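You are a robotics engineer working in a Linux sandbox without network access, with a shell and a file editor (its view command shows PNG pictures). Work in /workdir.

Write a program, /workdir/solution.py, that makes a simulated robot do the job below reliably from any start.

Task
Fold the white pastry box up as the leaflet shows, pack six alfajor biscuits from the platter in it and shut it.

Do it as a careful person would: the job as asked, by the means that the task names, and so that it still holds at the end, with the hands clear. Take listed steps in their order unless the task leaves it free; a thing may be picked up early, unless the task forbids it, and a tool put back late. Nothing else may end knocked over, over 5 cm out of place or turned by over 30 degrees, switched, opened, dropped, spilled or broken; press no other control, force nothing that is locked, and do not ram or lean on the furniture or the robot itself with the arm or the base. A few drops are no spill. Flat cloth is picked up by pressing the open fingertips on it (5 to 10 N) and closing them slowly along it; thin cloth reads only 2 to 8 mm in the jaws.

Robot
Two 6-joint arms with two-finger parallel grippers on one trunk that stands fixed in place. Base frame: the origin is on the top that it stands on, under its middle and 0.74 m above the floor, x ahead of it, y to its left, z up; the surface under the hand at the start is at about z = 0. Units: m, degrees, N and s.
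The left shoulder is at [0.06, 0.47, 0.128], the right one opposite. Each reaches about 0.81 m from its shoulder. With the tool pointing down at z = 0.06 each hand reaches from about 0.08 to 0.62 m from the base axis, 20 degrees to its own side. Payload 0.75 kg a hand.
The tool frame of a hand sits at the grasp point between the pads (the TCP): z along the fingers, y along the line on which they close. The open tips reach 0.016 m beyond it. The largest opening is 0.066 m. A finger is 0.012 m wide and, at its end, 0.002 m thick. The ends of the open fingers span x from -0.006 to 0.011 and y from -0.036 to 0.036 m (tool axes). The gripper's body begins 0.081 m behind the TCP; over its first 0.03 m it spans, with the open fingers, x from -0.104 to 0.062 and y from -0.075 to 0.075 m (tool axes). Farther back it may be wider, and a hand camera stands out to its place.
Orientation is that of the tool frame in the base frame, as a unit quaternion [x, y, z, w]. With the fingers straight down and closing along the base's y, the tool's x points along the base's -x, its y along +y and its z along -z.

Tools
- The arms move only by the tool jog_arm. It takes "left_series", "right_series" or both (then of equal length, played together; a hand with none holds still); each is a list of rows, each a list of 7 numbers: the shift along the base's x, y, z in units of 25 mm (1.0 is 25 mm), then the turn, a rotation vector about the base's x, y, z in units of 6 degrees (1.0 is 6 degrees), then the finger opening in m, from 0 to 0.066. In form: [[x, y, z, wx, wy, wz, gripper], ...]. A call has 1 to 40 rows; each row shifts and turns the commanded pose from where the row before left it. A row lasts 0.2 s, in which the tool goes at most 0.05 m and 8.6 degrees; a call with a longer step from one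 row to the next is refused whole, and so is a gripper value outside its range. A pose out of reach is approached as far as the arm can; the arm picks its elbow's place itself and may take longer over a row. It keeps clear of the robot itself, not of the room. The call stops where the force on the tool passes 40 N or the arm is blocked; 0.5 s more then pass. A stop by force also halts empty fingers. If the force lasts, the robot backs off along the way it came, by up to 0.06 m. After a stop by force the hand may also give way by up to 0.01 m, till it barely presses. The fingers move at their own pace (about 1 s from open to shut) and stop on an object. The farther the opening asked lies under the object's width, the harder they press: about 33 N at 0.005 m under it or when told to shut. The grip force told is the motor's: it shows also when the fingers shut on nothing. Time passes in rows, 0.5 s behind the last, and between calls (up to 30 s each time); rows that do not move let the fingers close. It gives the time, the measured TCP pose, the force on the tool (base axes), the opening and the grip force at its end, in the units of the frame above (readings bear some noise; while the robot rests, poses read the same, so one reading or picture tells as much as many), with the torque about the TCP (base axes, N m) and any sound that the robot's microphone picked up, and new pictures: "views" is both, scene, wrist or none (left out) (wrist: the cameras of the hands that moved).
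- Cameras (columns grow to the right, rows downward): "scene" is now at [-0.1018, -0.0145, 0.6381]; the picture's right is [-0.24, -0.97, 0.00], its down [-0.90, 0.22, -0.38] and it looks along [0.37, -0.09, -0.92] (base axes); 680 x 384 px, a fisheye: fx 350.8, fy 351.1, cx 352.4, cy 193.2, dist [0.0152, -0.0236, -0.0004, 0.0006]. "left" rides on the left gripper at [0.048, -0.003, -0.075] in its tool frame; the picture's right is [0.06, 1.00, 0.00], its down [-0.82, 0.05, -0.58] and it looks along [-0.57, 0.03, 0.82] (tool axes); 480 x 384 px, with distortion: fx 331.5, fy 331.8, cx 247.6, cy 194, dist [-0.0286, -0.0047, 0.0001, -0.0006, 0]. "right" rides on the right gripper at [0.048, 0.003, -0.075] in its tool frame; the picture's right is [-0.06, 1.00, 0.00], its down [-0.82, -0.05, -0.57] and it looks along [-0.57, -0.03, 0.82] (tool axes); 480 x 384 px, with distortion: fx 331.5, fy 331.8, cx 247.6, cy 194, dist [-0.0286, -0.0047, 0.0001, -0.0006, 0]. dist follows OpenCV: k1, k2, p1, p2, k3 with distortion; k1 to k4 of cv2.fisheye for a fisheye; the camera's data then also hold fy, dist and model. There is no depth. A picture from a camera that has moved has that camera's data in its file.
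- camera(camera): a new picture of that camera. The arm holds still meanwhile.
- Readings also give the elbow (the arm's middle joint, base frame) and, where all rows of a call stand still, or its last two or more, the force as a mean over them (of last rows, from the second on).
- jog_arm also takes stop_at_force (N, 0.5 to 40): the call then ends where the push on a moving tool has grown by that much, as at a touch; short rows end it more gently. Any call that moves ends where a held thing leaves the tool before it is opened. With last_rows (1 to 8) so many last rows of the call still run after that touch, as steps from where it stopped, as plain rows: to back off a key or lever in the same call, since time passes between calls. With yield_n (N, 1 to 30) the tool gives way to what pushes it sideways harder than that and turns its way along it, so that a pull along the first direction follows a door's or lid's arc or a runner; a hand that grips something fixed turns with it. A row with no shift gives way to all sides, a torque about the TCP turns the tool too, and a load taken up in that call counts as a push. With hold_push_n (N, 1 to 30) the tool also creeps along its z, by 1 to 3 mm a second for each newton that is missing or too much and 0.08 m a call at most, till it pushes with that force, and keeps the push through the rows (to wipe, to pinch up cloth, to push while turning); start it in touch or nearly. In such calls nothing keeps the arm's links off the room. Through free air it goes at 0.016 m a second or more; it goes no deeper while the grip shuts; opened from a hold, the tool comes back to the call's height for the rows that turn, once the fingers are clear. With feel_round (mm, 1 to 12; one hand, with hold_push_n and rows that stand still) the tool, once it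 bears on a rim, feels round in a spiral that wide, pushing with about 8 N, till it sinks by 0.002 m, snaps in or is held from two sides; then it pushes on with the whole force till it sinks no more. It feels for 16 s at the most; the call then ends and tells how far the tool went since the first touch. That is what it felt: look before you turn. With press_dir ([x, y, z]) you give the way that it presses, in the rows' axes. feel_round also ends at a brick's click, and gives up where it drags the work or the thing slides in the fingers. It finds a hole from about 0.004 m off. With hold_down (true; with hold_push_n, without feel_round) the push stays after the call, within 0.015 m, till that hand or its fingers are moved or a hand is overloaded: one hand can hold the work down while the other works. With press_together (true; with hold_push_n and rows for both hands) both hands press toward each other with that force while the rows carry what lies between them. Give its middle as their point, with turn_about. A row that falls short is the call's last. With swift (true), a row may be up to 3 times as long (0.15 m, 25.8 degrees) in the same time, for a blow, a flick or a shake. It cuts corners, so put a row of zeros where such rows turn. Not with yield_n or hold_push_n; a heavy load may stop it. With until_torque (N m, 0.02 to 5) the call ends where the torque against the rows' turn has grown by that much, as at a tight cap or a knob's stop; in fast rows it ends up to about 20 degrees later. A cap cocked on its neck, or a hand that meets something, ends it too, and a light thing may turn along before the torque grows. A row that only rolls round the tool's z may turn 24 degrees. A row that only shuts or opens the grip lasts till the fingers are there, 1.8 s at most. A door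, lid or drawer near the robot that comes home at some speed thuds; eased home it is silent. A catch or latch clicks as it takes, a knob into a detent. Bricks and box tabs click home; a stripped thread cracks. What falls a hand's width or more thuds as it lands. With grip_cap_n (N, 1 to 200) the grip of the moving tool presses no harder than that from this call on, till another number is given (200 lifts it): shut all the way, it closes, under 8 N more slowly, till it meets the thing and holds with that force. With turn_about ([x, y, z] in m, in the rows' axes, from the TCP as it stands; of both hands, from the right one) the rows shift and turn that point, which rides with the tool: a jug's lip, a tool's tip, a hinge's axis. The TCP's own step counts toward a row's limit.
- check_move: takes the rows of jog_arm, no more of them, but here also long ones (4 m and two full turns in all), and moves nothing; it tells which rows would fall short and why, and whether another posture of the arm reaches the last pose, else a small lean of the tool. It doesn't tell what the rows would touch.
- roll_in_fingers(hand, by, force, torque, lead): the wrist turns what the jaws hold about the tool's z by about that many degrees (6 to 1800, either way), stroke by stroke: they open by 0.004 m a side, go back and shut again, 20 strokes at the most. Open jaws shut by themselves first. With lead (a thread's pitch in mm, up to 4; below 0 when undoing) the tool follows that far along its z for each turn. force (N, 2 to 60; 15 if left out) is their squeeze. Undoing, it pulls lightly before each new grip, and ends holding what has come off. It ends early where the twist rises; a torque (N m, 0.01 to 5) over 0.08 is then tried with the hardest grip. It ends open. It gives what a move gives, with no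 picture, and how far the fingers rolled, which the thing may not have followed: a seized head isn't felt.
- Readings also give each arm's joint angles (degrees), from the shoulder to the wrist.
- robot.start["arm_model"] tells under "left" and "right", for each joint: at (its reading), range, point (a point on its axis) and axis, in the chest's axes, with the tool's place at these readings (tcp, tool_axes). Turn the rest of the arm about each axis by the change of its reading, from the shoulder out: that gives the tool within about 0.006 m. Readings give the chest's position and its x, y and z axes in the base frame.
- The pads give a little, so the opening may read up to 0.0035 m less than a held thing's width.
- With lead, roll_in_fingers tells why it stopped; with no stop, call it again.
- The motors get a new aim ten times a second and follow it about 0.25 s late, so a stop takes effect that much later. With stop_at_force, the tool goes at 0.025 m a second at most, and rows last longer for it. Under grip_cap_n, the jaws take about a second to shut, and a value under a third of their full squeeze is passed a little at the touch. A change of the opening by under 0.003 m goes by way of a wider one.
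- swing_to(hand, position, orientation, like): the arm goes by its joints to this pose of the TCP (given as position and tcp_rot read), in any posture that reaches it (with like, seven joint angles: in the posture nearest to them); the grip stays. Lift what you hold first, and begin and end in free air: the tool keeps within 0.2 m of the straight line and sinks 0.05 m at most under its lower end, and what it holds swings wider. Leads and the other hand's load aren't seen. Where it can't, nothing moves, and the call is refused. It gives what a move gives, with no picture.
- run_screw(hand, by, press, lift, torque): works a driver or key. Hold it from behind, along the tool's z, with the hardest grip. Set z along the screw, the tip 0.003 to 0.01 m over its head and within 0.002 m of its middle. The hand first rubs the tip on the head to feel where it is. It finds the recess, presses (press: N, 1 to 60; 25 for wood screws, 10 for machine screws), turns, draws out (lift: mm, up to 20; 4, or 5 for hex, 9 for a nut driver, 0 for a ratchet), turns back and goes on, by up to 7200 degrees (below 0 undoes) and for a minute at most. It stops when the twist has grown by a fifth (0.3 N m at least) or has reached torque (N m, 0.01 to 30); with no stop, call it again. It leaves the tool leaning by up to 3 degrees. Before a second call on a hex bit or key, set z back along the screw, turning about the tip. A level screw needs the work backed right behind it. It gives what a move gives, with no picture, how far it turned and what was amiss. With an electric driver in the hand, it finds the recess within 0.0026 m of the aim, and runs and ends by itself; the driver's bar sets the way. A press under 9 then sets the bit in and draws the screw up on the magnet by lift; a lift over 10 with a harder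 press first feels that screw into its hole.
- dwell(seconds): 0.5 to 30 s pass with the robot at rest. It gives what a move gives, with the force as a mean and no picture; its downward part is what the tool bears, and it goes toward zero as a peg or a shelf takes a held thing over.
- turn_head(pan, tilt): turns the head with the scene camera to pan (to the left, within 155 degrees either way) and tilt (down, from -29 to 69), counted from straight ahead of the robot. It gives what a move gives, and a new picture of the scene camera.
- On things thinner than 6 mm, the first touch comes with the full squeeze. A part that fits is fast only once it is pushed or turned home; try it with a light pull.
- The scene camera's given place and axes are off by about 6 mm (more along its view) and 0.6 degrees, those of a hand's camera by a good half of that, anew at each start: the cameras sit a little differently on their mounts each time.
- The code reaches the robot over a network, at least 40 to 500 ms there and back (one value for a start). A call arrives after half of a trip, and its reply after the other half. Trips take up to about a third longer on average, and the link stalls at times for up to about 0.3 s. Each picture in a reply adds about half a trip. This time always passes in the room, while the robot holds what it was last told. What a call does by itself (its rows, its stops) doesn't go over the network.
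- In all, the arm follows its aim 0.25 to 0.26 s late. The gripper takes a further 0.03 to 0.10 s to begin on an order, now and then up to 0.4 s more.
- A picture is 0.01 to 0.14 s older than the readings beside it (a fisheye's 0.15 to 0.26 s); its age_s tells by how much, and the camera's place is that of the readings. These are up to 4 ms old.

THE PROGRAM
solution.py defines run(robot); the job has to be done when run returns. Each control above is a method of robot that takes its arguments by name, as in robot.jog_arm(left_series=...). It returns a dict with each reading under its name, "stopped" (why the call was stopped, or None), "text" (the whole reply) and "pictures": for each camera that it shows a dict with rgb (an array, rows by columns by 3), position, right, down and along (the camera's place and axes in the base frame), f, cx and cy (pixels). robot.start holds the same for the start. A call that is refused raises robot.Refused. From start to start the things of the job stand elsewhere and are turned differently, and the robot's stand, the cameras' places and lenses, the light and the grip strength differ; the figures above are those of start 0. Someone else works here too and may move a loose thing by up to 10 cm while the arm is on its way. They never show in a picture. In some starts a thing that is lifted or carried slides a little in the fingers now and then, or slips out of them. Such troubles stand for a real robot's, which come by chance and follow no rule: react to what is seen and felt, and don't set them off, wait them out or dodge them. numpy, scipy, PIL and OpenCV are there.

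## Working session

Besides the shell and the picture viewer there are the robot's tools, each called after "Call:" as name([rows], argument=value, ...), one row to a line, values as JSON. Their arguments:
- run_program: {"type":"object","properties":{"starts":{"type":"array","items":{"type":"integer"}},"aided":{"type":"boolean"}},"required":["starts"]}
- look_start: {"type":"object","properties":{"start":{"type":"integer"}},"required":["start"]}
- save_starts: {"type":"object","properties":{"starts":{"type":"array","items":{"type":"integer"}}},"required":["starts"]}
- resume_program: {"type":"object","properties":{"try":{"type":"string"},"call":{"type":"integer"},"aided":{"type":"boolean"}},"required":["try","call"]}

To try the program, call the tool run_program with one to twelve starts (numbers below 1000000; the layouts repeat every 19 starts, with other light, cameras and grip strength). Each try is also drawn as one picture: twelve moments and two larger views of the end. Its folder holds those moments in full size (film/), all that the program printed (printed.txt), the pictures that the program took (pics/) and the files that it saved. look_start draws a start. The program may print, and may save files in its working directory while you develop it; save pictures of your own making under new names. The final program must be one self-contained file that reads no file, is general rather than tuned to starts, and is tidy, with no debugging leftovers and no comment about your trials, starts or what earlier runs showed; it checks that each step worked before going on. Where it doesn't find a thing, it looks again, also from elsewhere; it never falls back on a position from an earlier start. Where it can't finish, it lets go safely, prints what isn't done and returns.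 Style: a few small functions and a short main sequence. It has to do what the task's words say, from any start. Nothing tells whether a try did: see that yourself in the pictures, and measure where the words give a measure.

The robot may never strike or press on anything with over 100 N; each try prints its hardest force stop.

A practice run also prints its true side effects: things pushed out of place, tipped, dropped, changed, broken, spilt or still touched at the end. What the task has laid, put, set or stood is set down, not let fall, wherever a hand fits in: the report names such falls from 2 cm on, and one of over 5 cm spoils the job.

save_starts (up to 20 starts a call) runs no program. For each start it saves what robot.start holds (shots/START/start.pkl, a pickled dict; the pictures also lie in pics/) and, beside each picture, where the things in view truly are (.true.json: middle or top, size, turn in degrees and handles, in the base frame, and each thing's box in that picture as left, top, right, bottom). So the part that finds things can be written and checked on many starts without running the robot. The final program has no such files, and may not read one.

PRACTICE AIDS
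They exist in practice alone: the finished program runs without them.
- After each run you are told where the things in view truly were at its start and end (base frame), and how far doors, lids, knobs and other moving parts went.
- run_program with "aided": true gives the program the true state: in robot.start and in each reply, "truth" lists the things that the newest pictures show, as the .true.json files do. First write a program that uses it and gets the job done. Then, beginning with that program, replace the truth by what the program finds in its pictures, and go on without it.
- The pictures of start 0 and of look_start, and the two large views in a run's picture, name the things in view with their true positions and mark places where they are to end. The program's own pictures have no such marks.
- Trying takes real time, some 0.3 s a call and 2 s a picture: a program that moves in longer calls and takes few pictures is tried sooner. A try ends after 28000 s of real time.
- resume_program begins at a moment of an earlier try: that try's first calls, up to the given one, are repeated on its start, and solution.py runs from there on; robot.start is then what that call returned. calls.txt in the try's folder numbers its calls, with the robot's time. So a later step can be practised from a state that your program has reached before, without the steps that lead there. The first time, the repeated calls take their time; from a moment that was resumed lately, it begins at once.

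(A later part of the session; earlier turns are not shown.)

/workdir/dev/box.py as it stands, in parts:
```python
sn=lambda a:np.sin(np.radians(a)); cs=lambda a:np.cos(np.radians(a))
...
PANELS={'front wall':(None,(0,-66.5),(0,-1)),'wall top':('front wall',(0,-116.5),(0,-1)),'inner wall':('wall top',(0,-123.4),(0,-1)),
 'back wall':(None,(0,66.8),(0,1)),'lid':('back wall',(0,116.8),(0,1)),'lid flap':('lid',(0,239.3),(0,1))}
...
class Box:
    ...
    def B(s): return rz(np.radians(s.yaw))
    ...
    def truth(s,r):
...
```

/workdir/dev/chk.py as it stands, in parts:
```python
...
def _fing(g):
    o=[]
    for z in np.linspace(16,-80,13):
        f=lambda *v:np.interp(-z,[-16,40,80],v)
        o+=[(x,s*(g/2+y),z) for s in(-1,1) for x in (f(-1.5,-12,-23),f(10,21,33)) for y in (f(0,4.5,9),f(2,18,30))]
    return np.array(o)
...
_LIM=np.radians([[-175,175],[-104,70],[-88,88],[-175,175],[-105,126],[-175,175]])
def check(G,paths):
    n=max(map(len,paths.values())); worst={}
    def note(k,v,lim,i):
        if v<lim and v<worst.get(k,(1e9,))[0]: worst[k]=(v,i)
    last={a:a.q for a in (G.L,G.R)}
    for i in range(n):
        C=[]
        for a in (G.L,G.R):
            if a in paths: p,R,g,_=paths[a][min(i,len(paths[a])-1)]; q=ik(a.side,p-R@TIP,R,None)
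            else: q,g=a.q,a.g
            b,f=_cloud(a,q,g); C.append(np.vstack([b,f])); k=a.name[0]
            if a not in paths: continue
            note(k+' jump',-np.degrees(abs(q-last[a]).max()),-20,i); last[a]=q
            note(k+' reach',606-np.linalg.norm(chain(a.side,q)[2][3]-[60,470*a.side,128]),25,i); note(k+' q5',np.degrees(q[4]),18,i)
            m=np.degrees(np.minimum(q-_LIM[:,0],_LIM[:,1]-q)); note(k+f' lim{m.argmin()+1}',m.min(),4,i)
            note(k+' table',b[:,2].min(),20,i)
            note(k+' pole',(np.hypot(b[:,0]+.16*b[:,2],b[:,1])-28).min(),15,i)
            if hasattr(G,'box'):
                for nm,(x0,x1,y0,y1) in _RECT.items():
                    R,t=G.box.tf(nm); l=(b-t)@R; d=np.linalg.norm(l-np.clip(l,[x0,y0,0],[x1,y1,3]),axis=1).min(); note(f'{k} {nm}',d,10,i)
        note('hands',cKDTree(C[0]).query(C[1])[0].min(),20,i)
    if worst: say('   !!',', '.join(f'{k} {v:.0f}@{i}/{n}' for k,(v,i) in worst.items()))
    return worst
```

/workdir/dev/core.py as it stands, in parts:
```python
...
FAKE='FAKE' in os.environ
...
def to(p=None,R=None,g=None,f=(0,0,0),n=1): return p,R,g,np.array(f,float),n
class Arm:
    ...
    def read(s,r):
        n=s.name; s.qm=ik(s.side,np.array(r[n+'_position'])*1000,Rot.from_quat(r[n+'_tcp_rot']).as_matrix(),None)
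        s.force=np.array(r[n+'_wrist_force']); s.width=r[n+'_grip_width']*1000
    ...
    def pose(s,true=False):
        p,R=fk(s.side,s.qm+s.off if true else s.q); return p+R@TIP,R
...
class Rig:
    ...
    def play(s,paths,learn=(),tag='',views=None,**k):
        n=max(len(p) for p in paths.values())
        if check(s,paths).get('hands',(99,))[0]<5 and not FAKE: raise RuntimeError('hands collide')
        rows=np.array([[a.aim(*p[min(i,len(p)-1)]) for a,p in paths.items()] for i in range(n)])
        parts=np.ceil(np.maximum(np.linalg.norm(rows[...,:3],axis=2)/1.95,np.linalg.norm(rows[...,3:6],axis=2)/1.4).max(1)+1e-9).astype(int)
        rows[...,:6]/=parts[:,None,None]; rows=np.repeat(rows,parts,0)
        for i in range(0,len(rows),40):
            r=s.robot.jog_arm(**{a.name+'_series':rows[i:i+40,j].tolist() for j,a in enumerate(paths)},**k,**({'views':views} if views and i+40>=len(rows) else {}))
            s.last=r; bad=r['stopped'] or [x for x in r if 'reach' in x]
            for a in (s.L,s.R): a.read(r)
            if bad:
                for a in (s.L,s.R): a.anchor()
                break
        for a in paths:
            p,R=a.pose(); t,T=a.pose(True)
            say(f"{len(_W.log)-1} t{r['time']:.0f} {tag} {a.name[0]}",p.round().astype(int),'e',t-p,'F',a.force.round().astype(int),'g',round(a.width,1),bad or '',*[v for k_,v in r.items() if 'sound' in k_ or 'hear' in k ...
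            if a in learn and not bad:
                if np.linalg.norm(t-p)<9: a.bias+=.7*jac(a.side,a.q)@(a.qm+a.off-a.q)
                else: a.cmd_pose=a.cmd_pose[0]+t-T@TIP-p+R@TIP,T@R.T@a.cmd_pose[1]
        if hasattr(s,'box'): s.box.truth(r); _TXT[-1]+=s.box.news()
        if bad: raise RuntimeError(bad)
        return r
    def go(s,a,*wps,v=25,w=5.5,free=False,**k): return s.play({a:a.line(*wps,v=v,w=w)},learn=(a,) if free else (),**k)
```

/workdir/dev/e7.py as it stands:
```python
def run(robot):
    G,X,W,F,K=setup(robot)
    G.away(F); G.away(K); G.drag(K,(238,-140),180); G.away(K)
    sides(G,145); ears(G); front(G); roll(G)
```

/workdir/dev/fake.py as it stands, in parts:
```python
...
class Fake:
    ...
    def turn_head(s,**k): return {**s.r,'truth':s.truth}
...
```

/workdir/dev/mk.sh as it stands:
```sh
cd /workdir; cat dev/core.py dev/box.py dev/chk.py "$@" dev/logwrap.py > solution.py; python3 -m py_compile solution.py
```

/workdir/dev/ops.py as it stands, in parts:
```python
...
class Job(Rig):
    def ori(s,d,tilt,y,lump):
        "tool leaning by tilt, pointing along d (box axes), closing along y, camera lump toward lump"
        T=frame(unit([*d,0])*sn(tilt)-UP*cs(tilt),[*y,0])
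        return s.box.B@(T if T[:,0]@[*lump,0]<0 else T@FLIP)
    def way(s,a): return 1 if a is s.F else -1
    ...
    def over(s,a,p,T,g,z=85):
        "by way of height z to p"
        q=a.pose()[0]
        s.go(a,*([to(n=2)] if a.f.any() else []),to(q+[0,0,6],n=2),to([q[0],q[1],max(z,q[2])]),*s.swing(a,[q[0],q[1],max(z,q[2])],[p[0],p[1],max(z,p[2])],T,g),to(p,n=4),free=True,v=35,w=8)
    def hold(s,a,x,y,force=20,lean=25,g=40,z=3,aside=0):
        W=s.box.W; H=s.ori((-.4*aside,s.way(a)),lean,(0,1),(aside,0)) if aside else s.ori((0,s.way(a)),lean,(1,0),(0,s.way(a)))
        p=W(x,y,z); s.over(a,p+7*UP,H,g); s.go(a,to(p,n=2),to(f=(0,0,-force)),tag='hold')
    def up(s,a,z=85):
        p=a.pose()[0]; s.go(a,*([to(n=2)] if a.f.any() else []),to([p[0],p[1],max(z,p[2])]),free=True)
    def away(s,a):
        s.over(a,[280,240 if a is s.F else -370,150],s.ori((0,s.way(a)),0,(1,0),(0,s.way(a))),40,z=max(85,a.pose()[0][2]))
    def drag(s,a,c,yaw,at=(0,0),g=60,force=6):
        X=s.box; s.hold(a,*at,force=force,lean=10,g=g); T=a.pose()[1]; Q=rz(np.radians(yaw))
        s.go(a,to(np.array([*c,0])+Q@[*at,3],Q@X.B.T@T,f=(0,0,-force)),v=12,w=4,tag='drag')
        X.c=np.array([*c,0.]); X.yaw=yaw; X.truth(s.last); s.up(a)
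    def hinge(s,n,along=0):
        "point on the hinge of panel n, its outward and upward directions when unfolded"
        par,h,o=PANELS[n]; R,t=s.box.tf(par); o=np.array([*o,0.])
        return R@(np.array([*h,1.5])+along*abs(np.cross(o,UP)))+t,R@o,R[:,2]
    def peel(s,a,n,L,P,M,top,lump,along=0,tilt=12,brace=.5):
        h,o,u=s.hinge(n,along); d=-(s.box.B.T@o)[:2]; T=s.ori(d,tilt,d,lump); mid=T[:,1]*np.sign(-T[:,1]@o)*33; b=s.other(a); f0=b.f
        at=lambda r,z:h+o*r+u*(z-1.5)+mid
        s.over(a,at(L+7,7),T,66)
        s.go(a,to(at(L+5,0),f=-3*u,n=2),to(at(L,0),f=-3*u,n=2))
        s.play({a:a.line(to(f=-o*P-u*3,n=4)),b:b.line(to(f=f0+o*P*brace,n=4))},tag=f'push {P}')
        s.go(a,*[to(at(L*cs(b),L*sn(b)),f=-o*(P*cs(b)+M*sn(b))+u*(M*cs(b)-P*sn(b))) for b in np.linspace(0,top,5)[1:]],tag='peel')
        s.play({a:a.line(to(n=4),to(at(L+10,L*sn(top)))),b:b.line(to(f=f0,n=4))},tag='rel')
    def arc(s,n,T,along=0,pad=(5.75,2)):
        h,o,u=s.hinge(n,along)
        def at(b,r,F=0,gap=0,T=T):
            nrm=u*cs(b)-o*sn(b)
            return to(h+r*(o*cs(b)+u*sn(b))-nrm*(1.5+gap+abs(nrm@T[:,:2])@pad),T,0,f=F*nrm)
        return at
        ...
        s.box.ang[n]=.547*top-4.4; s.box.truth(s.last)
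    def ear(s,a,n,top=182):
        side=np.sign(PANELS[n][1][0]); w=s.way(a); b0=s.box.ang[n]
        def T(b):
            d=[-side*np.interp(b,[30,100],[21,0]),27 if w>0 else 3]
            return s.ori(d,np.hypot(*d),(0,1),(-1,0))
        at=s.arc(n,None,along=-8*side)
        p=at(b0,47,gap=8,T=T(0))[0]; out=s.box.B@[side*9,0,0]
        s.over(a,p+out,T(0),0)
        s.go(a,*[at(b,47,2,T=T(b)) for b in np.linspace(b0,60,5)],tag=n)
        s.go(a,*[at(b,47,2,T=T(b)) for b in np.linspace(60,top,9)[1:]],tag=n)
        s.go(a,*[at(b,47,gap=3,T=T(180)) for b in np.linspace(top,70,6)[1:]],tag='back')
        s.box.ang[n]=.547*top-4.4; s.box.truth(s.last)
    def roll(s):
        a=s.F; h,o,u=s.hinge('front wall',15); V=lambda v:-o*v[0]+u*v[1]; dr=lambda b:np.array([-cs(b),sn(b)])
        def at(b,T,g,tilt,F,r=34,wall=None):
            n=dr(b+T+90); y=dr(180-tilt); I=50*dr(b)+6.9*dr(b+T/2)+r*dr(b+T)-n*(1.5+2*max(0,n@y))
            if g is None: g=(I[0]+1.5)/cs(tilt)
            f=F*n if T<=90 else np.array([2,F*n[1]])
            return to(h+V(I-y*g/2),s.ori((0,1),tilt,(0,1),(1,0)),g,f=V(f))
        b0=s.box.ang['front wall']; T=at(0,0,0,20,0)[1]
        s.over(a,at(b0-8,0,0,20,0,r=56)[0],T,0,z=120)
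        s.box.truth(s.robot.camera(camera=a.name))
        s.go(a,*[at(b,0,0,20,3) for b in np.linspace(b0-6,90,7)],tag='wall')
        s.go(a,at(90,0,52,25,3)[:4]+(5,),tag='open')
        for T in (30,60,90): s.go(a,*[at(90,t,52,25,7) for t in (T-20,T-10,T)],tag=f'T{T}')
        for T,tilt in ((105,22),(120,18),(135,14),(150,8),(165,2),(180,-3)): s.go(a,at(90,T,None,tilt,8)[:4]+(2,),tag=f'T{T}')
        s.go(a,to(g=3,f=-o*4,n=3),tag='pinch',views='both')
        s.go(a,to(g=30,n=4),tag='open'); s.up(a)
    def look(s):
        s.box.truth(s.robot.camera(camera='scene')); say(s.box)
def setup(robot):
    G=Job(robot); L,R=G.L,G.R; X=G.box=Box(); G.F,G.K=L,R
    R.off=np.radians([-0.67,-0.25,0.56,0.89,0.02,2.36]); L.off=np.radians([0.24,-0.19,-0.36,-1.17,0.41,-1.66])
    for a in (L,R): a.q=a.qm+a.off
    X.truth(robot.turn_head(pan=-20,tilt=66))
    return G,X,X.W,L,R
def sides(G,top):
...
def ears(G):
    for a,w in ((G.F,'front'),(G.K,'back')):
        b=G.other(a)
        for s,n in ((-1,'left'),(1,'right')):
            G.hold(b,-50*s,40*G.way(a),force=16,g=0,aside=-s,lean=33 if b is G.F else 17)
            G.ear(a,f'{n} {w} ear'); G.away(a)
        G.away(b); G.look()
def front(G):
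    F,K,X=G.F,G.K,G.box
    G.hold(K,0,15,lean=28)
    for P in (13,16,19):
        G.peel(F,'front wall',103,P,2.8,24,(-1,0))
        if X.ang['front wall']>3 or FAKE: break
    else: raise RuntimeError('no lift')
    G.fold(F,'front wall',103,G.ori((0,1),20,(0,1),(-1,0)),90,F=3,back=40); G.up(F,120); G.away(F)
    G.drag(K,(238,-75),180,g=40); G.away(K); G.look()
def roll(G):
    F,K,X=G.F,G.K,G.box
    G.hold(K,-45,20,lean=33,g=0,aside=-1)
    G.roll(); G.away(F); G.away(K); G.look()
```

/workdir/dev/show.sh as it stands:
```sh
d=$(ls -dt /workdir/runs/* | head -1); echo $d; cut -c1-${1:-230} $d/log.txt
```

```bash
cd /workdir; bash dev/show.sh 130
```

```text
/workdir/runs/020_start12
2 t7  l [280 240 150] e [ 0.2 -0.1  0.1] F [ 1 -1  5] g 40.0  | 
3 t12  r [ 280 -370  150] e [-0.7 -0.3 -0.9] F [0 0 4] g 40.0  | 
4 t16  r [250 -77  10] e [-0.5 -0.5 -1.1] F [2 2 4] g 60.1  | 
5 t18 hold r [250 -77   3] e [-0.5 -0.2  1.3] F [ 1  2 14] g 60.1  | 
6 t20 drag r [ 238 -140    3] e [-0.8  1.8  1.2] F [4 9 3] g 59.8  | B 240 -123 177
7 t22  r [ 238 -140   85] e [ 2.2 -0.8 -1.1] F [ 0  0 -6] g 60.1  | B 241 -124 177
8 t26  r [ 280 -370  150] e [0.  0.2 1.4] F [ 2  1 -6] g 40.0  | 
9 t31  l [ 193 -106   10] e [ 0.3  0.8 -2.4] F [ 1 -4  4] g 36.0  | 
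10 t33 hold l [ 193 -106    3] e [ 0.1 -0.1  2.2] F [ 2 -2 23] g 36.0  | 
11 t37  r [ 354 -135   14] e [-2.5 -0.4 -0.5] F [2 0 3] g 66.0  | 
12 t38  r [ 347 -135    7] e [ 3.1 -1.2  0.2] F [10  8  1] g 66.0  | 
13 t40 push 18 r [ 347 -135    7] e [-1.  -0.4  0.3] F [20  5 12] g 66.0 
13 t40 push 18 l [ 193 -106    3] e [-0.  -0.1  2.3] F [-10   7  18] g 36.0  | 
14 t42 peel r [ 342 -135   29] e [-0.7 -3.  -2.1] F [17  0 -1] g 66.0  | B 239 -125 176 LS=24
15 t44 rel r [ 357 -136   29] e [-0.1 -1.  -0.9] F [-8 -8 -1] g 66.0 
15 t44 rel l [ 193 -106    3] e [-0.4 -0.5  2.1] F [ 2 -3 24] g 35.3  | LS=6
16 t47  r [ 386 -170    7] e [ 1.1 -0.3 -0.2] F [2 1 4] g 0.0  | 
17 t49 under r [ 372 -169    1] e [ 3.4 -1.1 -0.3] F [18  9 -2] g 0.0  | 
18 t51 90 r [ 329 -166   40] e [ 1.6 -0.5  3.6] F [10  6  2] g 0.0  | B 238 -126 176 LS=86
19 t53 145 r [ 295 -164   25] e [ 3.  -0.7  3.6] F [12  6  4] g 0.0  | LS=136 LFE=-2 LBE=-2
20 t55 back r [ 357 -168   24] e [ 0.2  0.4 -0.8] F [-9 -7  0] g 0.0  | B 238 -125 175 LS=70 LFE=-1 LBE=-1
21 t59  r [ 280 -370  150] e [-0.1  0.6  1.4] F [7 5 1] g 40.0  | 
22 t63  l [ 287 -114   10] e [-0.4 -0.  -0.8] F [ 2 -5  4] g 36.0  | B 238 -125 176
23 t65 hold l [ 287 -114    3] e [ 0.  -1.1  3. ] F [-2  3 20] g 36.0  | B 238 -126 176
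24 t69  r [ 124 -122   14] e [-0.6 -0.5 -0.2] F [0 2 4] g 66.0  | 
25 t71  r [ 131 -123    7] e [-6.7 -0.   1.4] F [-7 -2 20] g 66.0  | 
26 t72 push 18 r [ 131 -123    7] e [ 1.1 -1.7  1.7] F [-14   3  14] g 66.0 
26 t72 push 18 l [ 287 -114    3] e [-0.1 -0.7  2.8] F [12 -7 24] g 36.0  | 
27 t74 peel r [ 136 -123   29] e [-0.4 -1.8 -3.5] F [-14   0  -5] g 66.0  | RS=20
28 t76 rel r [ 121 -122   29] e [ 0.2  2.1 -0.2] F [ 1  3 -5] g 66.0 
28 t76 rel l [ 287 -114    3] e [-0.2 -0.8  3. ] F [-4  8 16] g 36.3  | RS=4
29 t79  r [  86 -149    7] e [-0.5 -1.2  0.4] F [-1  2  4] g 0.0  | 
30 t81 under r [ 100 -150    1] e [-3.2  0.8  1.4] F [-9  6  3] g 0.0  | 
31 t83 90 r [ 143 -154   40] e [-1.6  3.3  5.2] F [-5 -2  2] g 0.0  | B 244 -124 176 LS=69 RS=78
32 t85 145 r [ 177 -156   25] e [-1.2  0.   0.2] F [-5 -2 10] g 0.0  | RS=137 RBE=-3
33 t87 back r [ 115 -152   24] e [ 0.7 -0.  -0.7] F [1 0 5] g 0.0  | RS=70 RBE=-1
34 t91  r [ 280 -370  150] e [ 0.   1.1 -0.4] F [-5 -1 -4] g 40.0  | 
35 t97  l [280 240 150] e [1.2 0.  1.6] F [ 6 -7  3] g 40.0  | B 244 -125 176
   B 244 -125 175.9 LS=69.3 LFE=-0.8 LBE=-0.8 RS=69.6
37 t103  r [ 191 -161   10] e [-0.4 -0.4  0.4] F [1 1 4] g 0.0  | RFE=-1
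38 t105 hold r [ 191 -161    3] e [-0.9  0.9  0.7] F [ 0  4 24] g 0.0  | 
39 t110  l [371 -23  13] e [-0.7 -0.5 -1.4] F [ 3 -4  4] g 0.0  | 
40 t112 left front ear l [311 -37  32] e [-0.4 -0.3 -0.9] F [ 12 -12  -3] g 0.0  | LS=76 LFE=56
41 t115 left front ear l [ 335 -115   20] e [-0.1  1.5 -1.3] F [-11  19   1] g 0.0  | B 244 -124 176 LS=38 LFE=172
42 t116 back l [307 -42  33] e [-0.  -0.9 -2.1] F [  8 -13  -2] g 0.0  | B 244 -125 176 LS=54 LFE=91
43 t122  l [280 240 150] e [ 0.3 -1.1  1.4] F [ 6 -8  0] g 40.0  | 
44 t130  r [ 291 -168   10] e [ 0.6  0.1 -0.5] F [1 2 4] g 0.0  | B 244 -124 176 LFE=90
45 t132 hold r [ 291 -168    3] e [-0.4 -0.5  0.1] F [ 2  2 17] g 0.0  | 
46 t138  l [133  -6  13] e [-0.7 -0.1 -0.7] F [ 0 -2  5] g 0.0  | 
47 t140 right front ear l [191 -28  32] e [-0.8  2.  -1.1] F [-3 12 -1] g 0.0  | RS=79 RFE=55
48 t143 right front ear l [ 156 -102   20] e [ 0.6  1.3 -0.2] F [ 3 -3  5] g 0.0  | RS=49 RFE=172
49 t145 back l [194 -34  33] e [ 0.  -0.1 -0.9] F [  4 -12  -2] g 0.0  | RFE=90
50 t150  l [280 240 150] e [0.5 0.6 0.7] F [ 7 -8  1] g 40.0  | RS=54
51 t156  r [ 280 -370  150] e [0.2 0.7 0.2] F [8 4 1] g 40.0  | B 245 -124 176
   B 245 -124 176.0 LS=53.9 LFE=90.4 LBE=-0.8 RS=53.9 RFE=90.3
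53 t162  l [198 -81  10] e [0.7 0.4 0.2] F [ 2 -4  2] g 0.0  | B 239 -134 175 FW=1 RS=66
54 t164 hold l [198 -81   3] e [ 0.2 -0.1  1.9] F [ 3 -5 20] g 0.0  | RS=64
55 t169  r [ 351 -254    7] e [-0.5 -0.3 -0.1] F [2 1 2] g 0.0  | 
56 t171 left back ear r [ 300 -231   38] e [ 0.9 -0.2  0. ] F [ 8  5 -2] g 0.0  | LS=88 LBE=52
57 t173 left back ear r [ 334 -158   19] e [ 1.6 -0.5 -0.1] F [-8 -9  3] g 0.0  | LS=27 LBE=172
58 t175 back r [ 298 -226   40] e [-0.5  0.2  0.3] F [5 6 0] g 0.0  | LS=52 LBE=92
59 t181  r [ 280 -370  150] e [0.3 0.9 0.5] F [7 5 0] g 40.0  | 
61 t193  l [293 -98  10] e [-0.5  0.8 -1.8] F [ 2 -4  3] g 0.0  | B 238 -133 175 LS=59 LBE=91 RS=63
62 t194 hold l [293 -98   3] e [-0.4  1.4  3.1] F [ 2  0 20] g 0.0  | 
63 t201  r [ 110 -233   11] e [-0.7 -0.4  0.2] F [-1  1  4] g 0.0  | 
64 t203 right back ear r [ 168 -220   34] e [0.9 1.8 0.3] F [-2 -8  0] g 0.0  | B 238 -133 176 FW=0 RS=91 RBE=60
65 t206 right back ear r [ 145 -142   20] e [ 0.8 -2.3 -1.3] F [ 2 -2  6] g 0.0  | B 238 -133 175 RS=36 RBE=172
66 t208 back r [ 171 -215   36] e [ 0.9  1.1 -0.3] F [ 3  8 -2] g 0.0  | RS=54 RBE=91
67 t214  r [ 280 -370  150] e [0.5 1.3 0.2] F [ 2  1 -4] g 40.0  | 
68 t220  l [280 240 150] e [-0.1 -1.6 -0.3] F [ 7 -8  1] g 40.0  | B 240 -133 175 RBE=90
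   B 240 -133 175.0 LS=58.6 LFE=90.4 LBE=90.6 RS=53.9 RFE=90.3 RBE=90.2
70 t224  r [ 239 -148   10] e [-0.3 -0.7 -0.9] F [0 1 5] g 40.0  | LFE=50 RFE=48
71 t226 hold r [ 239 -148    3] e [-0.4  0.7  1.8] F [ 1  2 20] g 40.0  | B 240 -132 175
72 t232  l [253  12  14] e [-0.7  0.7  1. ] F [ 1 -2  4] g 66.0  | 
73 t233  l [252   5   7] e [0.5 4.4 1.1] F [-7 18 12] g 66.0  | 
74 t235 push 13 l [252   5   7] e [-0.2 -1.1  2. ] F [-3 19 -4] g 66.0 
74 t235 push 13 r [ 239 -148    3] e [-0.3  0.6  1.8] F [-2 -8 14] g 40.0  | 
75 t237 peel l [252  -4  49] e [-6.9 -6.8 -3.1] F [-1  3 -5] g 66.0  | FW=1
76 t239 rel l [253  15  49] e [-0.1 -1.3 -1.6] F [  5 -13  -1] g 66.0 
76 t239 rel r [ 239 -148    3] e [-0.3  0.9  1.8] F [-1  4 22] g 40.0  | 
77 t241  l [253  12  14] e [-0.  -0.6  0.2] F [ 2 -2  4] g 66.0  | 
78 t243  l [252   5   7] e [1.1 5.2 0.9] F [-7 20 12] g 66.0  | 
79 t245 push 16 l [252   5   7] e [-0.1 -1.2  2. ] F [ 3 13 -2] g 66.0 
79 t245 push 16 r [ 239 -148    3] e [0.1 0.9 1.9] F [ -2 -10  14] g 40.0  | 
80 t247 peel l [251  -4  49] e [-8.8 -7.6 -5.1] F [-1  2 -4] g 66.0  | B 240 -134 175 FW=0
81 t249 rel l [253  15  49] e [-0.1 -1.  -1.1] F [  5 -14   0] g 66.0 
81 t249 rel r [ 239 -148    3] e [-0.1  1.   1.9] F [ 3  5 25] g 40.0  | 
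82 t251  l [254  10  14] e [ 0.7 -0.4  0.1] F [ 2 -2  5] g 66.0  | 
83 t253  l [253   3   7] e [1.4 6.  1. ] F [-6 19 10] g 66.0  | LBE=90
84 t255 push 19 l [253   3   7] e [-2.2 -4.8  3.4] F [-1 14 -4] g 66.0 
84 t255 push 19 r [ 239 -148    3] e [0.2 1.6 2.3] F [-1 -6 11] g 40.0  | B 240 -138 175 FW=1 LFE=51
85 t256 peel l [252  -6  49] e [-11.  -10.9  -1.6] F [-2  7 -4] g 66.0  | B 239 -142 175 FW=-0 IW=1
   !! r left back ear 8@0/5, r right back ear 8@0/5
86 t258 rel l [254  13  49] e [ 0.2 -0.6 -1.7] F [  7 -13  -1] g 66.0 
86 t258 rel r [ 239 -148    3] e [-0.2  1.8  1.9] F [ 3  5 23] g 40.0  | B 239 -143 175
```

```bash
cd /workdir; python3 - <<'EOF'
s=open('/workdir/dev/chk.py').read()
s=s.replace("def check(G,paths):","def check(G,paths,free=False):")
s=s.replace("note(f'{k} {nm}',d,10,i)","""note(f'{k} {nm}',d,10,i)
                    if free and i>2 and R[2,2]<.99:
                        l=(f-t)@R; note(f'{k} finger {nm}',np.linalg.norm(l-np.clip(l,[x0,y0,0],[x1,y1,3]),axis=1).min(),4,i)""")
s=s.replace("np.linspace(16,-80,13)","np.linspace(16,-80,25)")
open('/workdir/dev/chk.py','w').write(s)
s=open('/workdir/dev/core.py').read()
s=s.replace("check(s,paths).get","check(s,paths,bool(learn)).get")
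open('/workdir/dev/core.py','w').write(s)
s=open('/workdir/dev/ops.py').read()
s=s.replace("g=60,force=6)","g=60,force=14)").replace("top=182","top=168")
s=s.replace("to(f=-o*P-u*3,n=4)","to(f=-o*P-u*8,n=4)")
s=s.replace("for a,w in ((G.F,'front'),(G.K,'back')):","for a,w in ((G.K,'back'),(G.F,'front')):")
s=s.replace("G.hold(b,-50*s,40*G.way(a)","G.hold(b,-50*s,-40 if b is G.F else 22")
s=s.replace("s.go(a,*[to(at(L*cs(b),L*sn(b)),f=-o*(P*cs(b)+M*sn(b))+u*(M*cs(b)-P*sn(b))) for b in np.linspace(0,top,5)[1:]],tag='peel')",
 "s.go(a,*[to(at(L*cs(b),L*sn(b)),f=-o*(P*cs(b)+M*sn(b))+u*(M*cs(b)-P*sn(b))) for b in np.linspace(0,top,5)[1:]],tag='peel'); s.box.ang[n]=s.box.ang[n] if not FAKE else 6")
open('/workdir/dev/ops.py','w').write(s)
EOF
bash dev/mk.sh dev/ops.py dev/e7.py; python3 dev/fake.py
```

```text
   !! hands 19@7/8   << 65 t190 right front ear l [ 160 -121   2
   !! r finger left back ear 2@14/15, r finger right back ear 2@14/15   << 70 t206  r [ 238 -155   10] e [-1.  -0.2
   !! r finger left back ear 1@3/16, r finger right back ear 1@3/16   << 83 t237  r [ 238 -140   10] e [-0.3 -0.1
   !! r finger left back ear 0@21/22   << 89 t252  r [283 -95  10] e [ -1.2   0.4 
   !! r finger left back ear 0@3/27   << 108 t288  r [ 280 -370  150] e [ 1.4  0.
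   B 238 -75 180.0 FW=44.830000000000005 LS=74.915 LFE=87.496 LBE=87.496 RS=74.915 RFE=87.496 RBE=87.496 time 287.6000000000002
```

```bash
cd /workdir; sed -i 's/G.hold(K,0,15,lean=28)/G.hold(K,0,12,lean=28,g=10)/; s/G.hold(K,-45,20,lean=33/G.hold(K,-48,8,lean=29/; s/180,g=40); G.away(K); G.look()/180,g=40); G.away(K); G.look()/' dev/ops.py
bash dev/mk.sh dev/ops.py dev/e7.py; python3 dev/fake.py
```

```text
   !! hands 19@7/8   << 65 t190 right front ear l [ 160 -121   2
   !! r finger left back ear 2@3/26   << 108 t287  r [ 280 -370  150] e [ 1.4  0.
   B 238 -75 180.0 FW=44.830000000000005 LS=74.915 LFE=87.496 LBE=87.496 RS=74.915 RFE=87.496 RBE=87.496 time 287.20000000000016
```

Call:
run_program(starts=[12], aided=true)

```text
start 12: the program ran to its end; ended at 261 s after 86 calls; force stops 0; side effects: wj box is still touched; picture: runs/021_start12/film.png
truly, at the start (base frame, m): white pastry box middle [0.25, -0.077, 0.002], turned 174.0 degrees; alfajor biscuit middle [0.224, 0.169, 0.017], turned 106.0 degrees; white pastry box inside top [0.25, -0.078, 0.003], turned 174.0 degrees; alfajor biscuit middle [0.141, 0.234, 0.017], turned -104.0 degrees; alfajor biscuit middle [0.149, 0.161, 0.017], turned -154.0 degrees; alfajor biscuit middle [0.298, 0.177, 0.017], turned 6.0 degrees; alfajor biscuit middle [0.291, 0.25, 0.017], turned 56.0 degrees; alfajor biscuit middle [0.216, 0.242, 0.017], turned 156.0 degrees; white pastry box left lid wing middle [0.334, -0.268, 0.002], turned to 0.0 degrees (shut 90.0, open 0.0); white pastry box lid flap middle [0.223, -0.336, 0.002], turned to 0.0 degrees (shut 90.0, open 0.0); white pastry box lid middle [0.232, -0.254, 0.002], turned to -0.0 degrees (shut 90.0, open 0.0); platter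 middle [0.22, 0.206, 0.006], turned 96.0 degrees; white pastry box left back ear middle [0.354, -0.179, 0.002], turned to 0.0 degrees (shut 90.0, open 0.0); white pastry box back wall middle [0.241, -0.168, 0.002], turned to -0.0 degrees (shut 90.0, open 0.0); white pastry box right lid wing middle [0.129, -0.246, 0.002], turned to 0.0 degrees (shut 90.0, open 0.0); white pastry box left side middle [0.364, -0.089, 0.002], turned to -0.0 degrees (shut 90.0, open 0.0)
truly, at the end (base frame, m): white pastry box middle [0.271, -0.115, 0.002], turned 176.0 degrees; alfajor biscuit middle [0.224, 0.169, 0.017], turned 106.0 degrees; white pastry box inside top [0.271, -0.116, 0.003], turned 176.0 degrees; alfajor biscuit middle [0.141, 0.234, 0.017], turned -104.0 degrees; alfajor biscuit middle [0.149, 0.161, 0.017], turned -154.0 degrees; alfajor biscuit middle [0.298, 0.177, 0.017], turned 6.0 degrees; alfajor biscuit middle [0.291, 0.25, 0.017], turned 56.0 degrees; alfajor biscuit middle [0.216, 0.242, 0.017], turned 156.0 degrees; white pastry box inner wall middle [0.28, 0.033, 0.002], turned to -0.2 degrees (shut 90.0, open 0.0); white pastry box wall top middle [0.278, 0.005, 0.002], turned to 1.6 degrees (shut 90.0, open 0.0); white pastry box back wall middle [0.265, -0.206, 0.002], turned to 0.1 degrees (shut 90.0, open 0.0); white pastry box front wall middle [0.277, -0.023, 0.002], turned to 0.1 degrees (shut 90.0, open 0.0); white pastry box right side middle [0.17, -0.108, 0.024], turned to 62.4 degrees (shut 90.0, open 0.0); white pastry box left side middle [0.374, -0.121, 0.022], turned to 54.8 degrees (shut 90.0, open 0.0); white pastry box right back ear middle [0.17, -0.199, 0.026], turned to 12.7 degrees (shut 90.0, open 0.0); white pastry box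 lid middle [0.259, -0.293, 0.002], turned to -0.1 degrees (shut 90.0, open 0.0)
truly, parts that move: white pastry box left lid wing turns from 90 (shut) to 0 (open) degrees: 0 at the start, 0 to 0.5 on the way, 0.4 at the end; white pastry box lid flap turns from 90 (shut) to 0 (open) degrees: 0 at the start, 0 to 0 on the way, 0 at the end; white pastry box lid turns from 90 (shut) to 0 (open) degrees: -0 at the start, -0.1 to -0 on the way, -0.1 at the end; white pastry box left back ear turns from 90 (shut) to 0 (open) degrees: 0 at the start, -2.4 to 168.6 on the way, 82.7 at the end; white pastry box back wall turns from 90 (shut) to 0 (open) degrees: -0 at the start, -9.4 to 0.2 on the way, 0.1 at the end; white pastry box right lid wing turns from 90 (shut) to 0 (open) degrees: 0 at the start, 0 to 0.3 on the way, 0.3 at the end; white pastry box left side turns from 90 (shut) to 0 (open) degrees: -0 at the start, -0 to 136.2 on the way, 54.8 at the end; white pastry box inner wall turns from 90 (shut) to 0 (open) degrees: -0 at the start, -0.3 to 14.4 on the way, -0.2 at the end
Traceback (most recent call last):
  File "solution.py", line 313, in run
    try: _run(w)
         ~~~~^^^
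  File "solution.py", line 298, in run
    sides(G,145); ears(G); front(G); roll(G)
                           ~~~~~^^^
  File "solution.py", line 288, in front
    else: raise RuntimeError('no lift')
          ^^^^^^^^^^^^^^^^^^^^^^^^^^^^^
RuntimeError: no lift
```

```bash
cd /workdir; bash dev/show.sh 130 | grep -v '|  *$'
```

```text
/workdir/runs/021_start12
6 t20 drag r [ 238 -140    3] e [-0.3  2.1  1. ] F [ 5 11  8] g 60.1  | B 241 -128 177
7 t22  r [ 238 -140   85] e [ 3.1 -0.8 -1. ] F [ 1  0 -6] g 60.1  | B 241 -129 177
9 t31  l [ 194 -111   10] e [-0.1  0.7 -2.7] F [ 2 -3  5] g 36.0  | B 241 -128 177
10 t33 hold l [ 194 -111    3] e [ 0.1 -0.5  2.1] F [ 3 -5 24] g 36.0  | B 241 -129 177
13 t41 push 18 r [ 348 -140    7] e [ 0.  -0.4  0.4] F [18  2 16] g 66.0 
14 t43 peel r [ 343 -139   29] e [ 0.1 -1.6 -1.6] F [22  6 -1] g 66.0  | B 241 -130 177 LS=24
15 t45 rel r [ 358 -140   29] e [-0.5 -0.5 -1. ] F [-9 -7  0] g 66.0 
15 t45 rel l [ 194 -111    3] e [ 0.1 -0.6  2.2] F [ 2 -4 24] g 35.3  | LS=6
16 t48  r [ 388 -173    7] e [ 0.9  0.3 -0.4] F [2 1 4] g 0.0  | B 240 -130 177
18 t51 90 r [ 331 -170   40] e [ 1.2 -0.6  3.7] F [12  6  1] g 0.0  | B 240 -130 176 LS=86
19 t53 145 r [ 297 -168   25] e [ 3.  -1.1  3.2] F [12  5  5] g 0.0  | LS=136 LFE=-2 LBE=-2
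20 t55 back r [ 359 -171   24] e [ 0.8  1.  -0.6] F [-9 -7  0] g 0.0  | LS=70 LFE=-1 LBE=-1
21 t59  r [ 280 -370  150] e [-1.6  0.5  1.2] F [7 4 1] g 40.0  | B 239 -130 176
23 t65 hold l [ 288 -118    3] e [ 0.2 -0.7  2.7] F [  6 -16  27] g 36.0  | B 240 -130 176
24 t69  r [ 125 -128   14] e [ 0.7 -0.4 -0.4] F [0 2 3] g 66.0  | B 240 -131 176
26 t73 push 18 r [ 132 -128    7] e [-1.8 -1.1  1.4] F [-17  -4  18] g 66.0 
27 t75 peel r [ 138 -129   29] e [-0.4 -1.7 -3. ] F [-14   0  -5] g 66.0  | B 240 -130 176 RS=21
28 t77 rel r [ 122 -128   29] e [1.3 1.2 0.7] F [ 1  5 -5] g 66.0 
28 t77 rel l [ 288 -118    3] e [-0.2 -0.5  2.8] F [ 0 -2 18] g 36.0  | RS=4
31 t84 90 r [ 145 -159   40] e [-0.9  3.1  5. ] F [-5 -3  1] g 0.0  | B 247 -129 177 LS=69 RS=77
32 t86 145 r [ 179 -162   25] e [-0.4  0.2  0.3] F [-4  2 11] g 0.0  | RS=136 RBE=-2
33 t87 back r [ 117 -158   24] e [ 1.1 -0.5 -0.9] F [0 1 4] g 0.0  | RS=70 RBE=-1
   B 247 -129 176.8 LS=69.3 LFE=-0.9 LBE=-0.9 RS=69.8 RBE=-0.7
37 t104  l [200 -86  10] e [-0.6  1.2 -0.7] F [ 2 -3  4] g 0.0  | RFE=-1
38 t106 hold l [200 -86   3] e [-1.9 -0.8  1.9] F [ 1 -5 19] g 0.0  | B 247 -130 177
40 t113 left back ear r [ 303 -225   32] e [1.3 0.6 0.6] F [10  5 -2] g 0.0  | B 247 -131 177 LS=91 LBE=62
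41 t115 left back ear r [ 326 -153   24] e [ 1.8 -0.3 -0.5] F [-7 -7  0] g 0.0  | B 247 -130 177 LS=62 LBE=169
42 t117 back r [ 299 -220   33] e [1.2 0.9 0. ] F [ 6  7 -1] g 0.0  | LS=61 LBE=88
45 t135  l [299 -93  10] e [ 0.7 -0.7 -0.2] F [ 2 -4  3] g 0.0  | LBE=87
46 t137 hold l [299 -93   3] e [ 0.6 -0.5  3.1] F [ 4 -4 20] g 0.0  | B 247 -131 177
48 t146 right back ear r [ 183 -220   31] e [-5.8 -6.6 -3.5] F [-13 -20   0] g 0.0  | B 251 -128 177 tilt3 FW=2 WT=2 BW=-9 RS=108 
49 t148 right back ear r [ 167 -145   24] e [-6.5 -1.   1. ] F [ -8 -14   8] g 0.0  | B 274 -85 158 tilt1 WT=1 BW=-4 LS=55 LFE=-0 
50 t151 back r [ 187 -213   33] e [-0.3  1.1  0.4] F [2 8 0] g 0.0  | B 275 -110 176 tilt0 FW=1 BW=0 RBE=24
51 t157  r [ 280 -370  150] e [0.9 1.5 1.8] F [-3  1 -6] g 40.0  | RS=70
52 t163  l [280 240 150] e [-0.  -2.2  1.3] F [ 6 -8  2] g 40.0  | B 269 -113 176 RBE=13
   B 269 -113 176.1 FW=0.8 WT=1.2 LS=54.7 LBE=86.8 RS=69.9 RBE=12.7
54 t169  r [ 218 -132   10] e [ 0.1 -1.3 -1. ] F [0 1 4] g 0.0  | FW=0
   !! l reach 15@17/22, l finger left front ear 0@20/22
57 t178 left front ear l [344 -26  38] e [-1.6 -1.2 -0.4] F [ 12 -14  -2] g 0.0  | LS=74 LFE=54
58 t181 left front ear l [ 357 -100   25] e [-0.8  2.4 -2.6] F [-13  16  -1] g 0.0  | LS=58 LFE=172
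59 t183 back l [341 -31  40] e [-1.6 -0.9 -1.4] F [  9 -13  -2] g 0.0  | LS=55 LFE=90
   !! r finger left back ear 2@36/37
61 t197  r [ 318 -138   10] e [-0.8 -0.6 -0.7] F [1 1 4] g 0.0  | B 270 -112 176 LFE=89
62 t198 hold r [ 318 -138    3] e [ 0.3 -1.3 -0. ] F [ 3  0 20] g 0.0  | B 271 -112 176 LBE=83
64 t207 right front ear l [217 -16  31] e [-0.8  0.9 -0.7] F [-4 11  2] g 0.0  | RFE=56
65 t209 right front ear l [192 -88  24] e [-2.8  1.1 -2.9] F [-3 12  1] g 0.0  | RS=62 RFE=168
66 t211 back l [220 -21  33] e [ 0.8 -0.4 -1.2] F [  5 -11  -2] g 0.0  | RFE=87
   !! r finger left back ear 3@3/25
68 t222  r [ 280 -370  150] e [ 1.3  0.8 -0.4] F [8 4 1] g 40.0  | B 271 -111 176
   B 271 -111 176.0 WT=1.1 LS=54.8 LFE=89.3 LBE=82.8 RS=62.4 RFE=86.6 RBE=12.7
   !! r left back ear 8@1/5
   !! r left back ear 8@0/4
74 t238 push 13 l [281  26   7] e [-0.2 -0.7  1.6] F [-3 18 13] g 66.0 
75 t239 peel l [280  17  49] e [-0.9 -1.3 -1.9] F [ 0 10 -5] g 66.0  | FW=11 WT=13 IW=12
   !! r left back ear 8@0/5
76 t241 rel l [281  36  49] e [-0.8 -1.1 -0.6] F [  7 -12   0] g 66.0 
76 t241 rel r [ 270 -123    3] e [-0.3  0.7  1.6] F [ 1  1 24] g 9.9  | FW=0 WT=0 IW=0
   !! r left back ear 8@0/4
79 t247 push 16 l [281  26   7] e [ 0.8 -0.9  1.6] F [-2 18 15] g 66.0 
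80 t249 peel l [280  17  49] e [-0.3 -1.8 -4.5] F [-1 13 -4] g 66.0  | FW=7 WT=15 IW=14
   !! r left back ear 8@0/5
81 t251 rel l [281  36  49] e [-0.  -1.4 -0.6] F [  6 -13  -1] g 66.0 
81 t251 rel r [ 270 -123    3] e [-0.2  0.8  1.6] F [ 0  4 22] g 9.9  | B 271 -112 176 FW=1 WT=1 IW=-0
   !! r left back ear 8@0/4
84 t257 push 19 l [281  25   7] e [ 0.5 -1.2  1.6] F [-3 24 12] g 66.0 
85 t259 peel l [280  16  49] e [-0.9 -4.2 -3.2] F [ 0 13 -3] g 66.0  | B 271 -114 176 FW=8 WT=15 IW=13
   !! r left back ear 7@0/5
86 t261 rel l [282  35  49] e [-0.2 -1.1 -0.3] F [  7 -12  -1] g 66.0 
86 t261 rel r [ 270 -123    3] e [-0.   1.2  1.7] F [ 3  5 22] g 9.9  | FW=0 WT=2 IW=-0
```

```bash
cd /workdir; python3 - <<'EOF'
s=open('/workdir/dev/ops.py').read()
a=s.index("    def ear(s"); b=s.index("    def roll(s")
s=s[:a]+'''    def ear(s,a,n,top=168):
        side=np.sign(PANELS[n][1][0]); w=s.way(a); b0=s.box.ang[n]
        def T(b):
            d=[-side*np.interp(b,[45,110],[21 if w>0 else 36,0]),27 if w>0 else -np.interp(b,[90,140],[15,3])]
            return s.ori(d,np.hypot(*d),(0,1),(-1,0))
        at=lambda b,**k:s.arc(n,None,along=side*np.interp(b,[30,90],[-12,-8]))(b,49,**{'T':T(b),**k})
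        s.over(a,at(b0,gap=8)[0]+s.box.B@[side*9,0,0],T(0),0)
        s.go(a,*[at(b,F=2) for b in np.linspace(b0,60,5)],tag=n)
        s.go(a,*[at(b,F=2) for b in np.linspace(60,top,9)[1:]],tag=n)
        s.go(a,*[at(b,gap=3,T=T(180)) for b in np.linspace(top,70,6)[1:]],tag='back')
        s.box.ang[n]=.547*top-4.4; s.box.truth(s.last)
    def nudge(s,a,n):
        side=np.sign(PANELS[n][1][0]); T=s.ori((-side,s.way(a)),30,(0,1),(-1,0)); at=s.arc(n,T,along=-25*s.way(a))
        s.over(a,at(50,42,gap=8)[0],T,0)
        s.go(a,*[at(b,38,2) for b in (60,75,90)],tag='nudge'); s.go(a,*[at(b,38,gap=2) for b in (80,70,60)],tag='back')
    def curl(s,a,P,top):
        h,o,u=s.hinge('front wall'); T=s.ori((0,1),12,(0,1),(-1,0)); mid=T[:,1]*np.sign(-T[:,1]@o)*33; dr=lambda b:o*cs(b)+u*sn(b)
        def at(t,P,M):
            f=min(8,t); return to(h-1.5*u+mid+50*dr(f)+6.9*dr(f+t)+46.1*dr(f+2*t),f=-P*dr(f+2*t)+M*dr(f+2*t+90))
        p=at(0,0,0)[0]; s.over(a,p+7*o+7*u,T,66)
        s.go(a,to(p+5*o,f=-3*u,n=2),to(p,f=-3*u,n=2),at(0,P,-8)[:4]+(4,),tag=f'push {P}')
        s.go(a,*[at(t,P,4) for t in (4,8,13,18,23,top)],tag='curl')
        s.go(a,to(n=4),to(a.pose()[0]+15*o),tag='rel')
    def wall(s,a):
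        h,o,u=s.hinge('front wall'); T=s.ori((0,1),35,(1,0),(0,1)); at=s.arc('front wall',T)
        s.over(a,h+o*118+7*u,T,0)
        s.go(a,to(h+o*112+2*u,n=2),to(h+o*96+2*u,f=-2*o,n=2),tag='under')
        s.go(a,*[at(b,r,3) for b,r in ((10,94),(20,88),(30,80),(45,65))],tag='45')
        s.go(a,*[at(b,r,5) for b,r in ((60,50),(75,42),(90,42))],tag='90')
        s.go(a,*[at(b,r,gap=3) for b,r in ((75,42),(60,50),(45,65),(35,90),(30,110))],tag='back')
        s.box.ang['front wall']=45; s.box.truth(s.last)
'''+s[b:]
a=s.index("def front(G)"); b=s.index("def roll(G)")
s=s[:a]+'''def front(G):
    F,K,X=G.F,G.K,G.box
    G.hold(K,0,12,lean=28,g=10)
    for P in (14,17):
        G.curl(F,P,28)
        if X.ang['inner wall']>3 or FAKE: break
    else: raise RuntimeError('no lift')
    G.wall(F); G.up(F,120); G.away(F)
    G.drag(K,(238,-75),180,g=40); G.away(K); G.look()
'''+s[b:]
s=s.replace("    X.truth(robot.turn_head(pan=-20,tilt=66))\n","    X.truth(robot.start); X.truth(robot.turn_head(pan=-20,tilt=66))\n")
open('/workdir/dev/ops.py','w').write(s)
EOF
cat > dev/e7.py <<'EOF'
def run(robot):
    G,X,W,F,K=setup(robot)
    X.ang.update({'left side':55,'right side':62,'left front ear':89,'left back ear':83,'right front ear':87,'right back ear':13})
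    G.away(F); G.away(K); G.drag(K,(235,-135),180,g=30); G.away(K)
    G.hold(F,-40,-10,force=16,g=0,aside=-1,lean=30); G.ear(K,'right back ear'); G.nudge(K,'right side'); G.away(K); G.away(F)
    G.hold(F,40,-10,force=16,g=0,aside=1,lean=30); G.nudge(K,'left side'); G.away(K); G.away(F); G.look()
    front(G); roll(G)
EOF
bash dev/mk.sh dev/ops.py dev/e7.py; python3 dev/fake.py; tail -22 runs/021_start12/calls.txt | head -8 | cut -c1-150
```

```text
   !! l finger left front ear 0@21/22   << 9 t28  l [ 275 -125   10] e [-2.5  2.6 -
   !! l left front ear 6@1/4   << 10 t29 hold l [ 275 -125    3] e [ -4.6 
   !! r finger right back ear 3@30/33   << 11 t37  r [ 127 -249   12] e [-1.4 -2.6 
   !! hands 4@10/12   << 13 t42 right back ear r [ 152 -152   25]
   !! hands 7@0/5   << 14 t43 back r [ 176 -223   37] e [-0.2  
   !! l left front ear 6@0/25, l finger left front ear 0@3/25   << 19 t63  l [280 240 150] e [ 1.9  0.4 18.
   !! l finger right front ear 0@20/21   << 20 t68  l [ 195 -125   10] e [ -0.9   0.
   !! l right front ear 9@1/4   << 21 t69 hold l [ 195 -125    3] e [ -2.8 
   !! r finger left side 3@19/21   << 22 t74  r [ 363 -160   24] e [-5.  -0.4 
   !! l right front ear 9@0/25, l finger right front ear 0@3/25   << 26 t87  l [280 240 150] e [ 0.6 -0.9 17.
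   !! r left back ear 8@1/5   << 29 t93 hold r [ 235 -147    3] e [ -8.4 
   !! r left back ear 8@0/16   << 41 t124  r [ 235 -135   10] e [-0.3 -0.3
   !! r left back ear 9@20/21, r finger left back ear 0@20/21   << 47 t139  r [286 -83  10] e [ -1.1   0.3 
   !! r left back ear 6@1/5   << 48 t140 hold r [286 -83   3] e [ -6.1  -
   !! r left back ear 6@0/26, r finger left back ear 0@3/26   << 66 t174  r [ 280 -370  150] e [ 1.4  0.3
   B 238 -75 180.0 FW=45 LS=55 LFE=89 LBE=83 RS=62 RFE=87 RBE=87.496 time 174.2
65 209.1 s jog_arm
66 211.1 s jog_arm
67 216.4 s jog_arm
68 222.4 s jog_arm
69 222.8 s camera
70 226.9 s jog_arm
71 228.8 s jog_arm
72 234.0 s jog_arm
```

```bash
cd /workdir; cat > dev/e7.py <<'EOF'
def run(robot):
    G,X,W,F,K=setup(robot)
    X.ang.update({'left side':55,'right side':62,'left front ear':89,'left back ear':83,'right front ear':87,'right back ear':13})
    G.away(F); G.away(K); G.drag(K,(225,-95),180,g=30); G.away(K)
    G.hold(F,-58,-25,force=16,g=0,aside=-1,lean=17); G.ear(K,'right back ear'); G.nudge(K,'right side'); G.away(K); G.away(F)
    G.hold(F,40,-15,force=16,g=0,aside=1,lean=17); G.nudge(K,'left side'); G.away(K); G.away(F); G.look()
    front(G); roll(G)
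EOF
sed -i 's/G.hold(K,-48,8,lean=29/G.hold(K,-48,5,lean=25/; s/G.hold(K,0,12,lean=28,g=10)/G.hold(K,0,12,lean=25,g=10)/' dev/ops.py
bash dev/mk.sh dev/ops.py dev/e7.py; python3 dev/fake.py
```

```text
   !! l finger left front ear 0@21/22   << 9 t27  l [283 -70  10] e [-2.5  2.6 -7.7
   !! r finger right back ear 3@30/33   << 11 t36  r [ 117 -209   12] e [ -1.   -3.
   !! hands 5@9/12   << 13 t41 right back ear r [ 142 -112   25]
   !! hands 3@0/5   << 14 t43 back r [ 166 -183   37] e [0.1 2.
   !! l finger left front ear 0@3/25   << 19 t62  l [280 240 150] e [ 1.7  0.8 15.
   !! r finger left side 3@19/21   << 22 t73  r [ 353 -120   24] e [-4.9 -0.7 
   !! r left back ear 10@1/5   << 29 t92 hold r [ 225 -107    3] e [ -7.4 
   !! hands 16@2/3   << 37 t113 90 l [225 -22  43] e [-1.  -7.5 
   !! r left back ear 10@0/15   << 41 t124  r [225 -95  10] e [ 0.1  0.1 -0
   !! r left back ear 5@1/5   << 48 t139 hold r [286 -80   3] e [ -7.3 -1
   !! hands 18@1/2   << 61 t158 T180 l [223 -12  18] e [-0.6 -2.
   !! hands 18@0/3   << 62 t159 pinch l [223 -12  18] e [-1.5 -6
   !! hands 18@0/4   << 63 t161 open l [223 -12  18] e [ 1.2  4.
   !! r left back ear 5@0/26   << 66 t173  r [ 280 -370  150] e [ 1.2  0.4
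   B 238 -75 180.0 FW=45 LS=55 LFE=89 LBE=83 RS=62 RFE=87 RBE=87.496 time 172.6
```

```bash
cd /workdir; cat > dev/e7.py <<'EOF'
def run(robot):
    G,X,W,F,K=setup(robot)
    X.ang.update({'left side':55,'right side':62,'left front ear':89,'left back ear':83,'right front ear':87,'right back ear':13})
    G.away(F); G.away(K); G.drag(K,(225,-95),180,g=30); G.away(K)
    G.hold(F,-20,-15,force=12,g=0,aside=-1,lean=17); G.nudge(K,'right side'); G.away(K); G.away(F)
    G.hold(F,20,-15,force=12,g=0,aside=1,lean=17); G.nudge(K,'left side'); G.away(K); G.away(F); G.look()
    front(G); roll(G)
EOF
sed -i 's/return s.ori(d,np.hypot(\*d),(0,1),(-1,0))/return s.ori(d,np.hypot(*d),(0,1),(side if w<0 else -1,0))/; s/s.over(a,at(50,42,gap=8)\[0\],T,0)/s.over(a,at(50,42,gap=11)[0],T,0)/; s/T=s.ori((-side,s.way(a)),30,(0,1),(-1,0)); at/T=s.ori((-side,.5*s.way(a)),25,(0,1),(side,0)); at/' dev/ops.py
bash dev/mk.sh dev/ops.py dev/e7.py; python3 dev/fake.py
```

```text
   !! r left back ear 10@1/5   << 25 t78 hold r [ 225 -107    3] e [ -7.4 
   !! hands 16@2/3   << 33 t99 90 l [225 -22  43] e [-0.9 -7.5  
   !! r left back ear 10@0/15   << 37 t109  r [225 -95  10] e [ 0.1  0.1 -0
   !! r left back ear 5@1/5   << 44 t124 hold r [286 -80   3] e [ -7.3 -1
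   !! hands 18@1/2   << 57 t143 T180 l [223 -12  18] e [-0.6 -2.
   !! hands 18@0/3   << 58 t145 pinch l [223 -12  18] e [-1.5 -6
   !! hands 18@0/4   << 59 t146 open l [223 -12  18] e [ 1.2  4.
   !! r left back ear 5@0/26   << 62 t158  r [ 280 -370  150] e [ 1.3  0.4
   B 238 -75 180.0 FW=45 LS=55 LFE=89 LBE=83 RS=62 RFE=87 RBE=13 time 158.2
```

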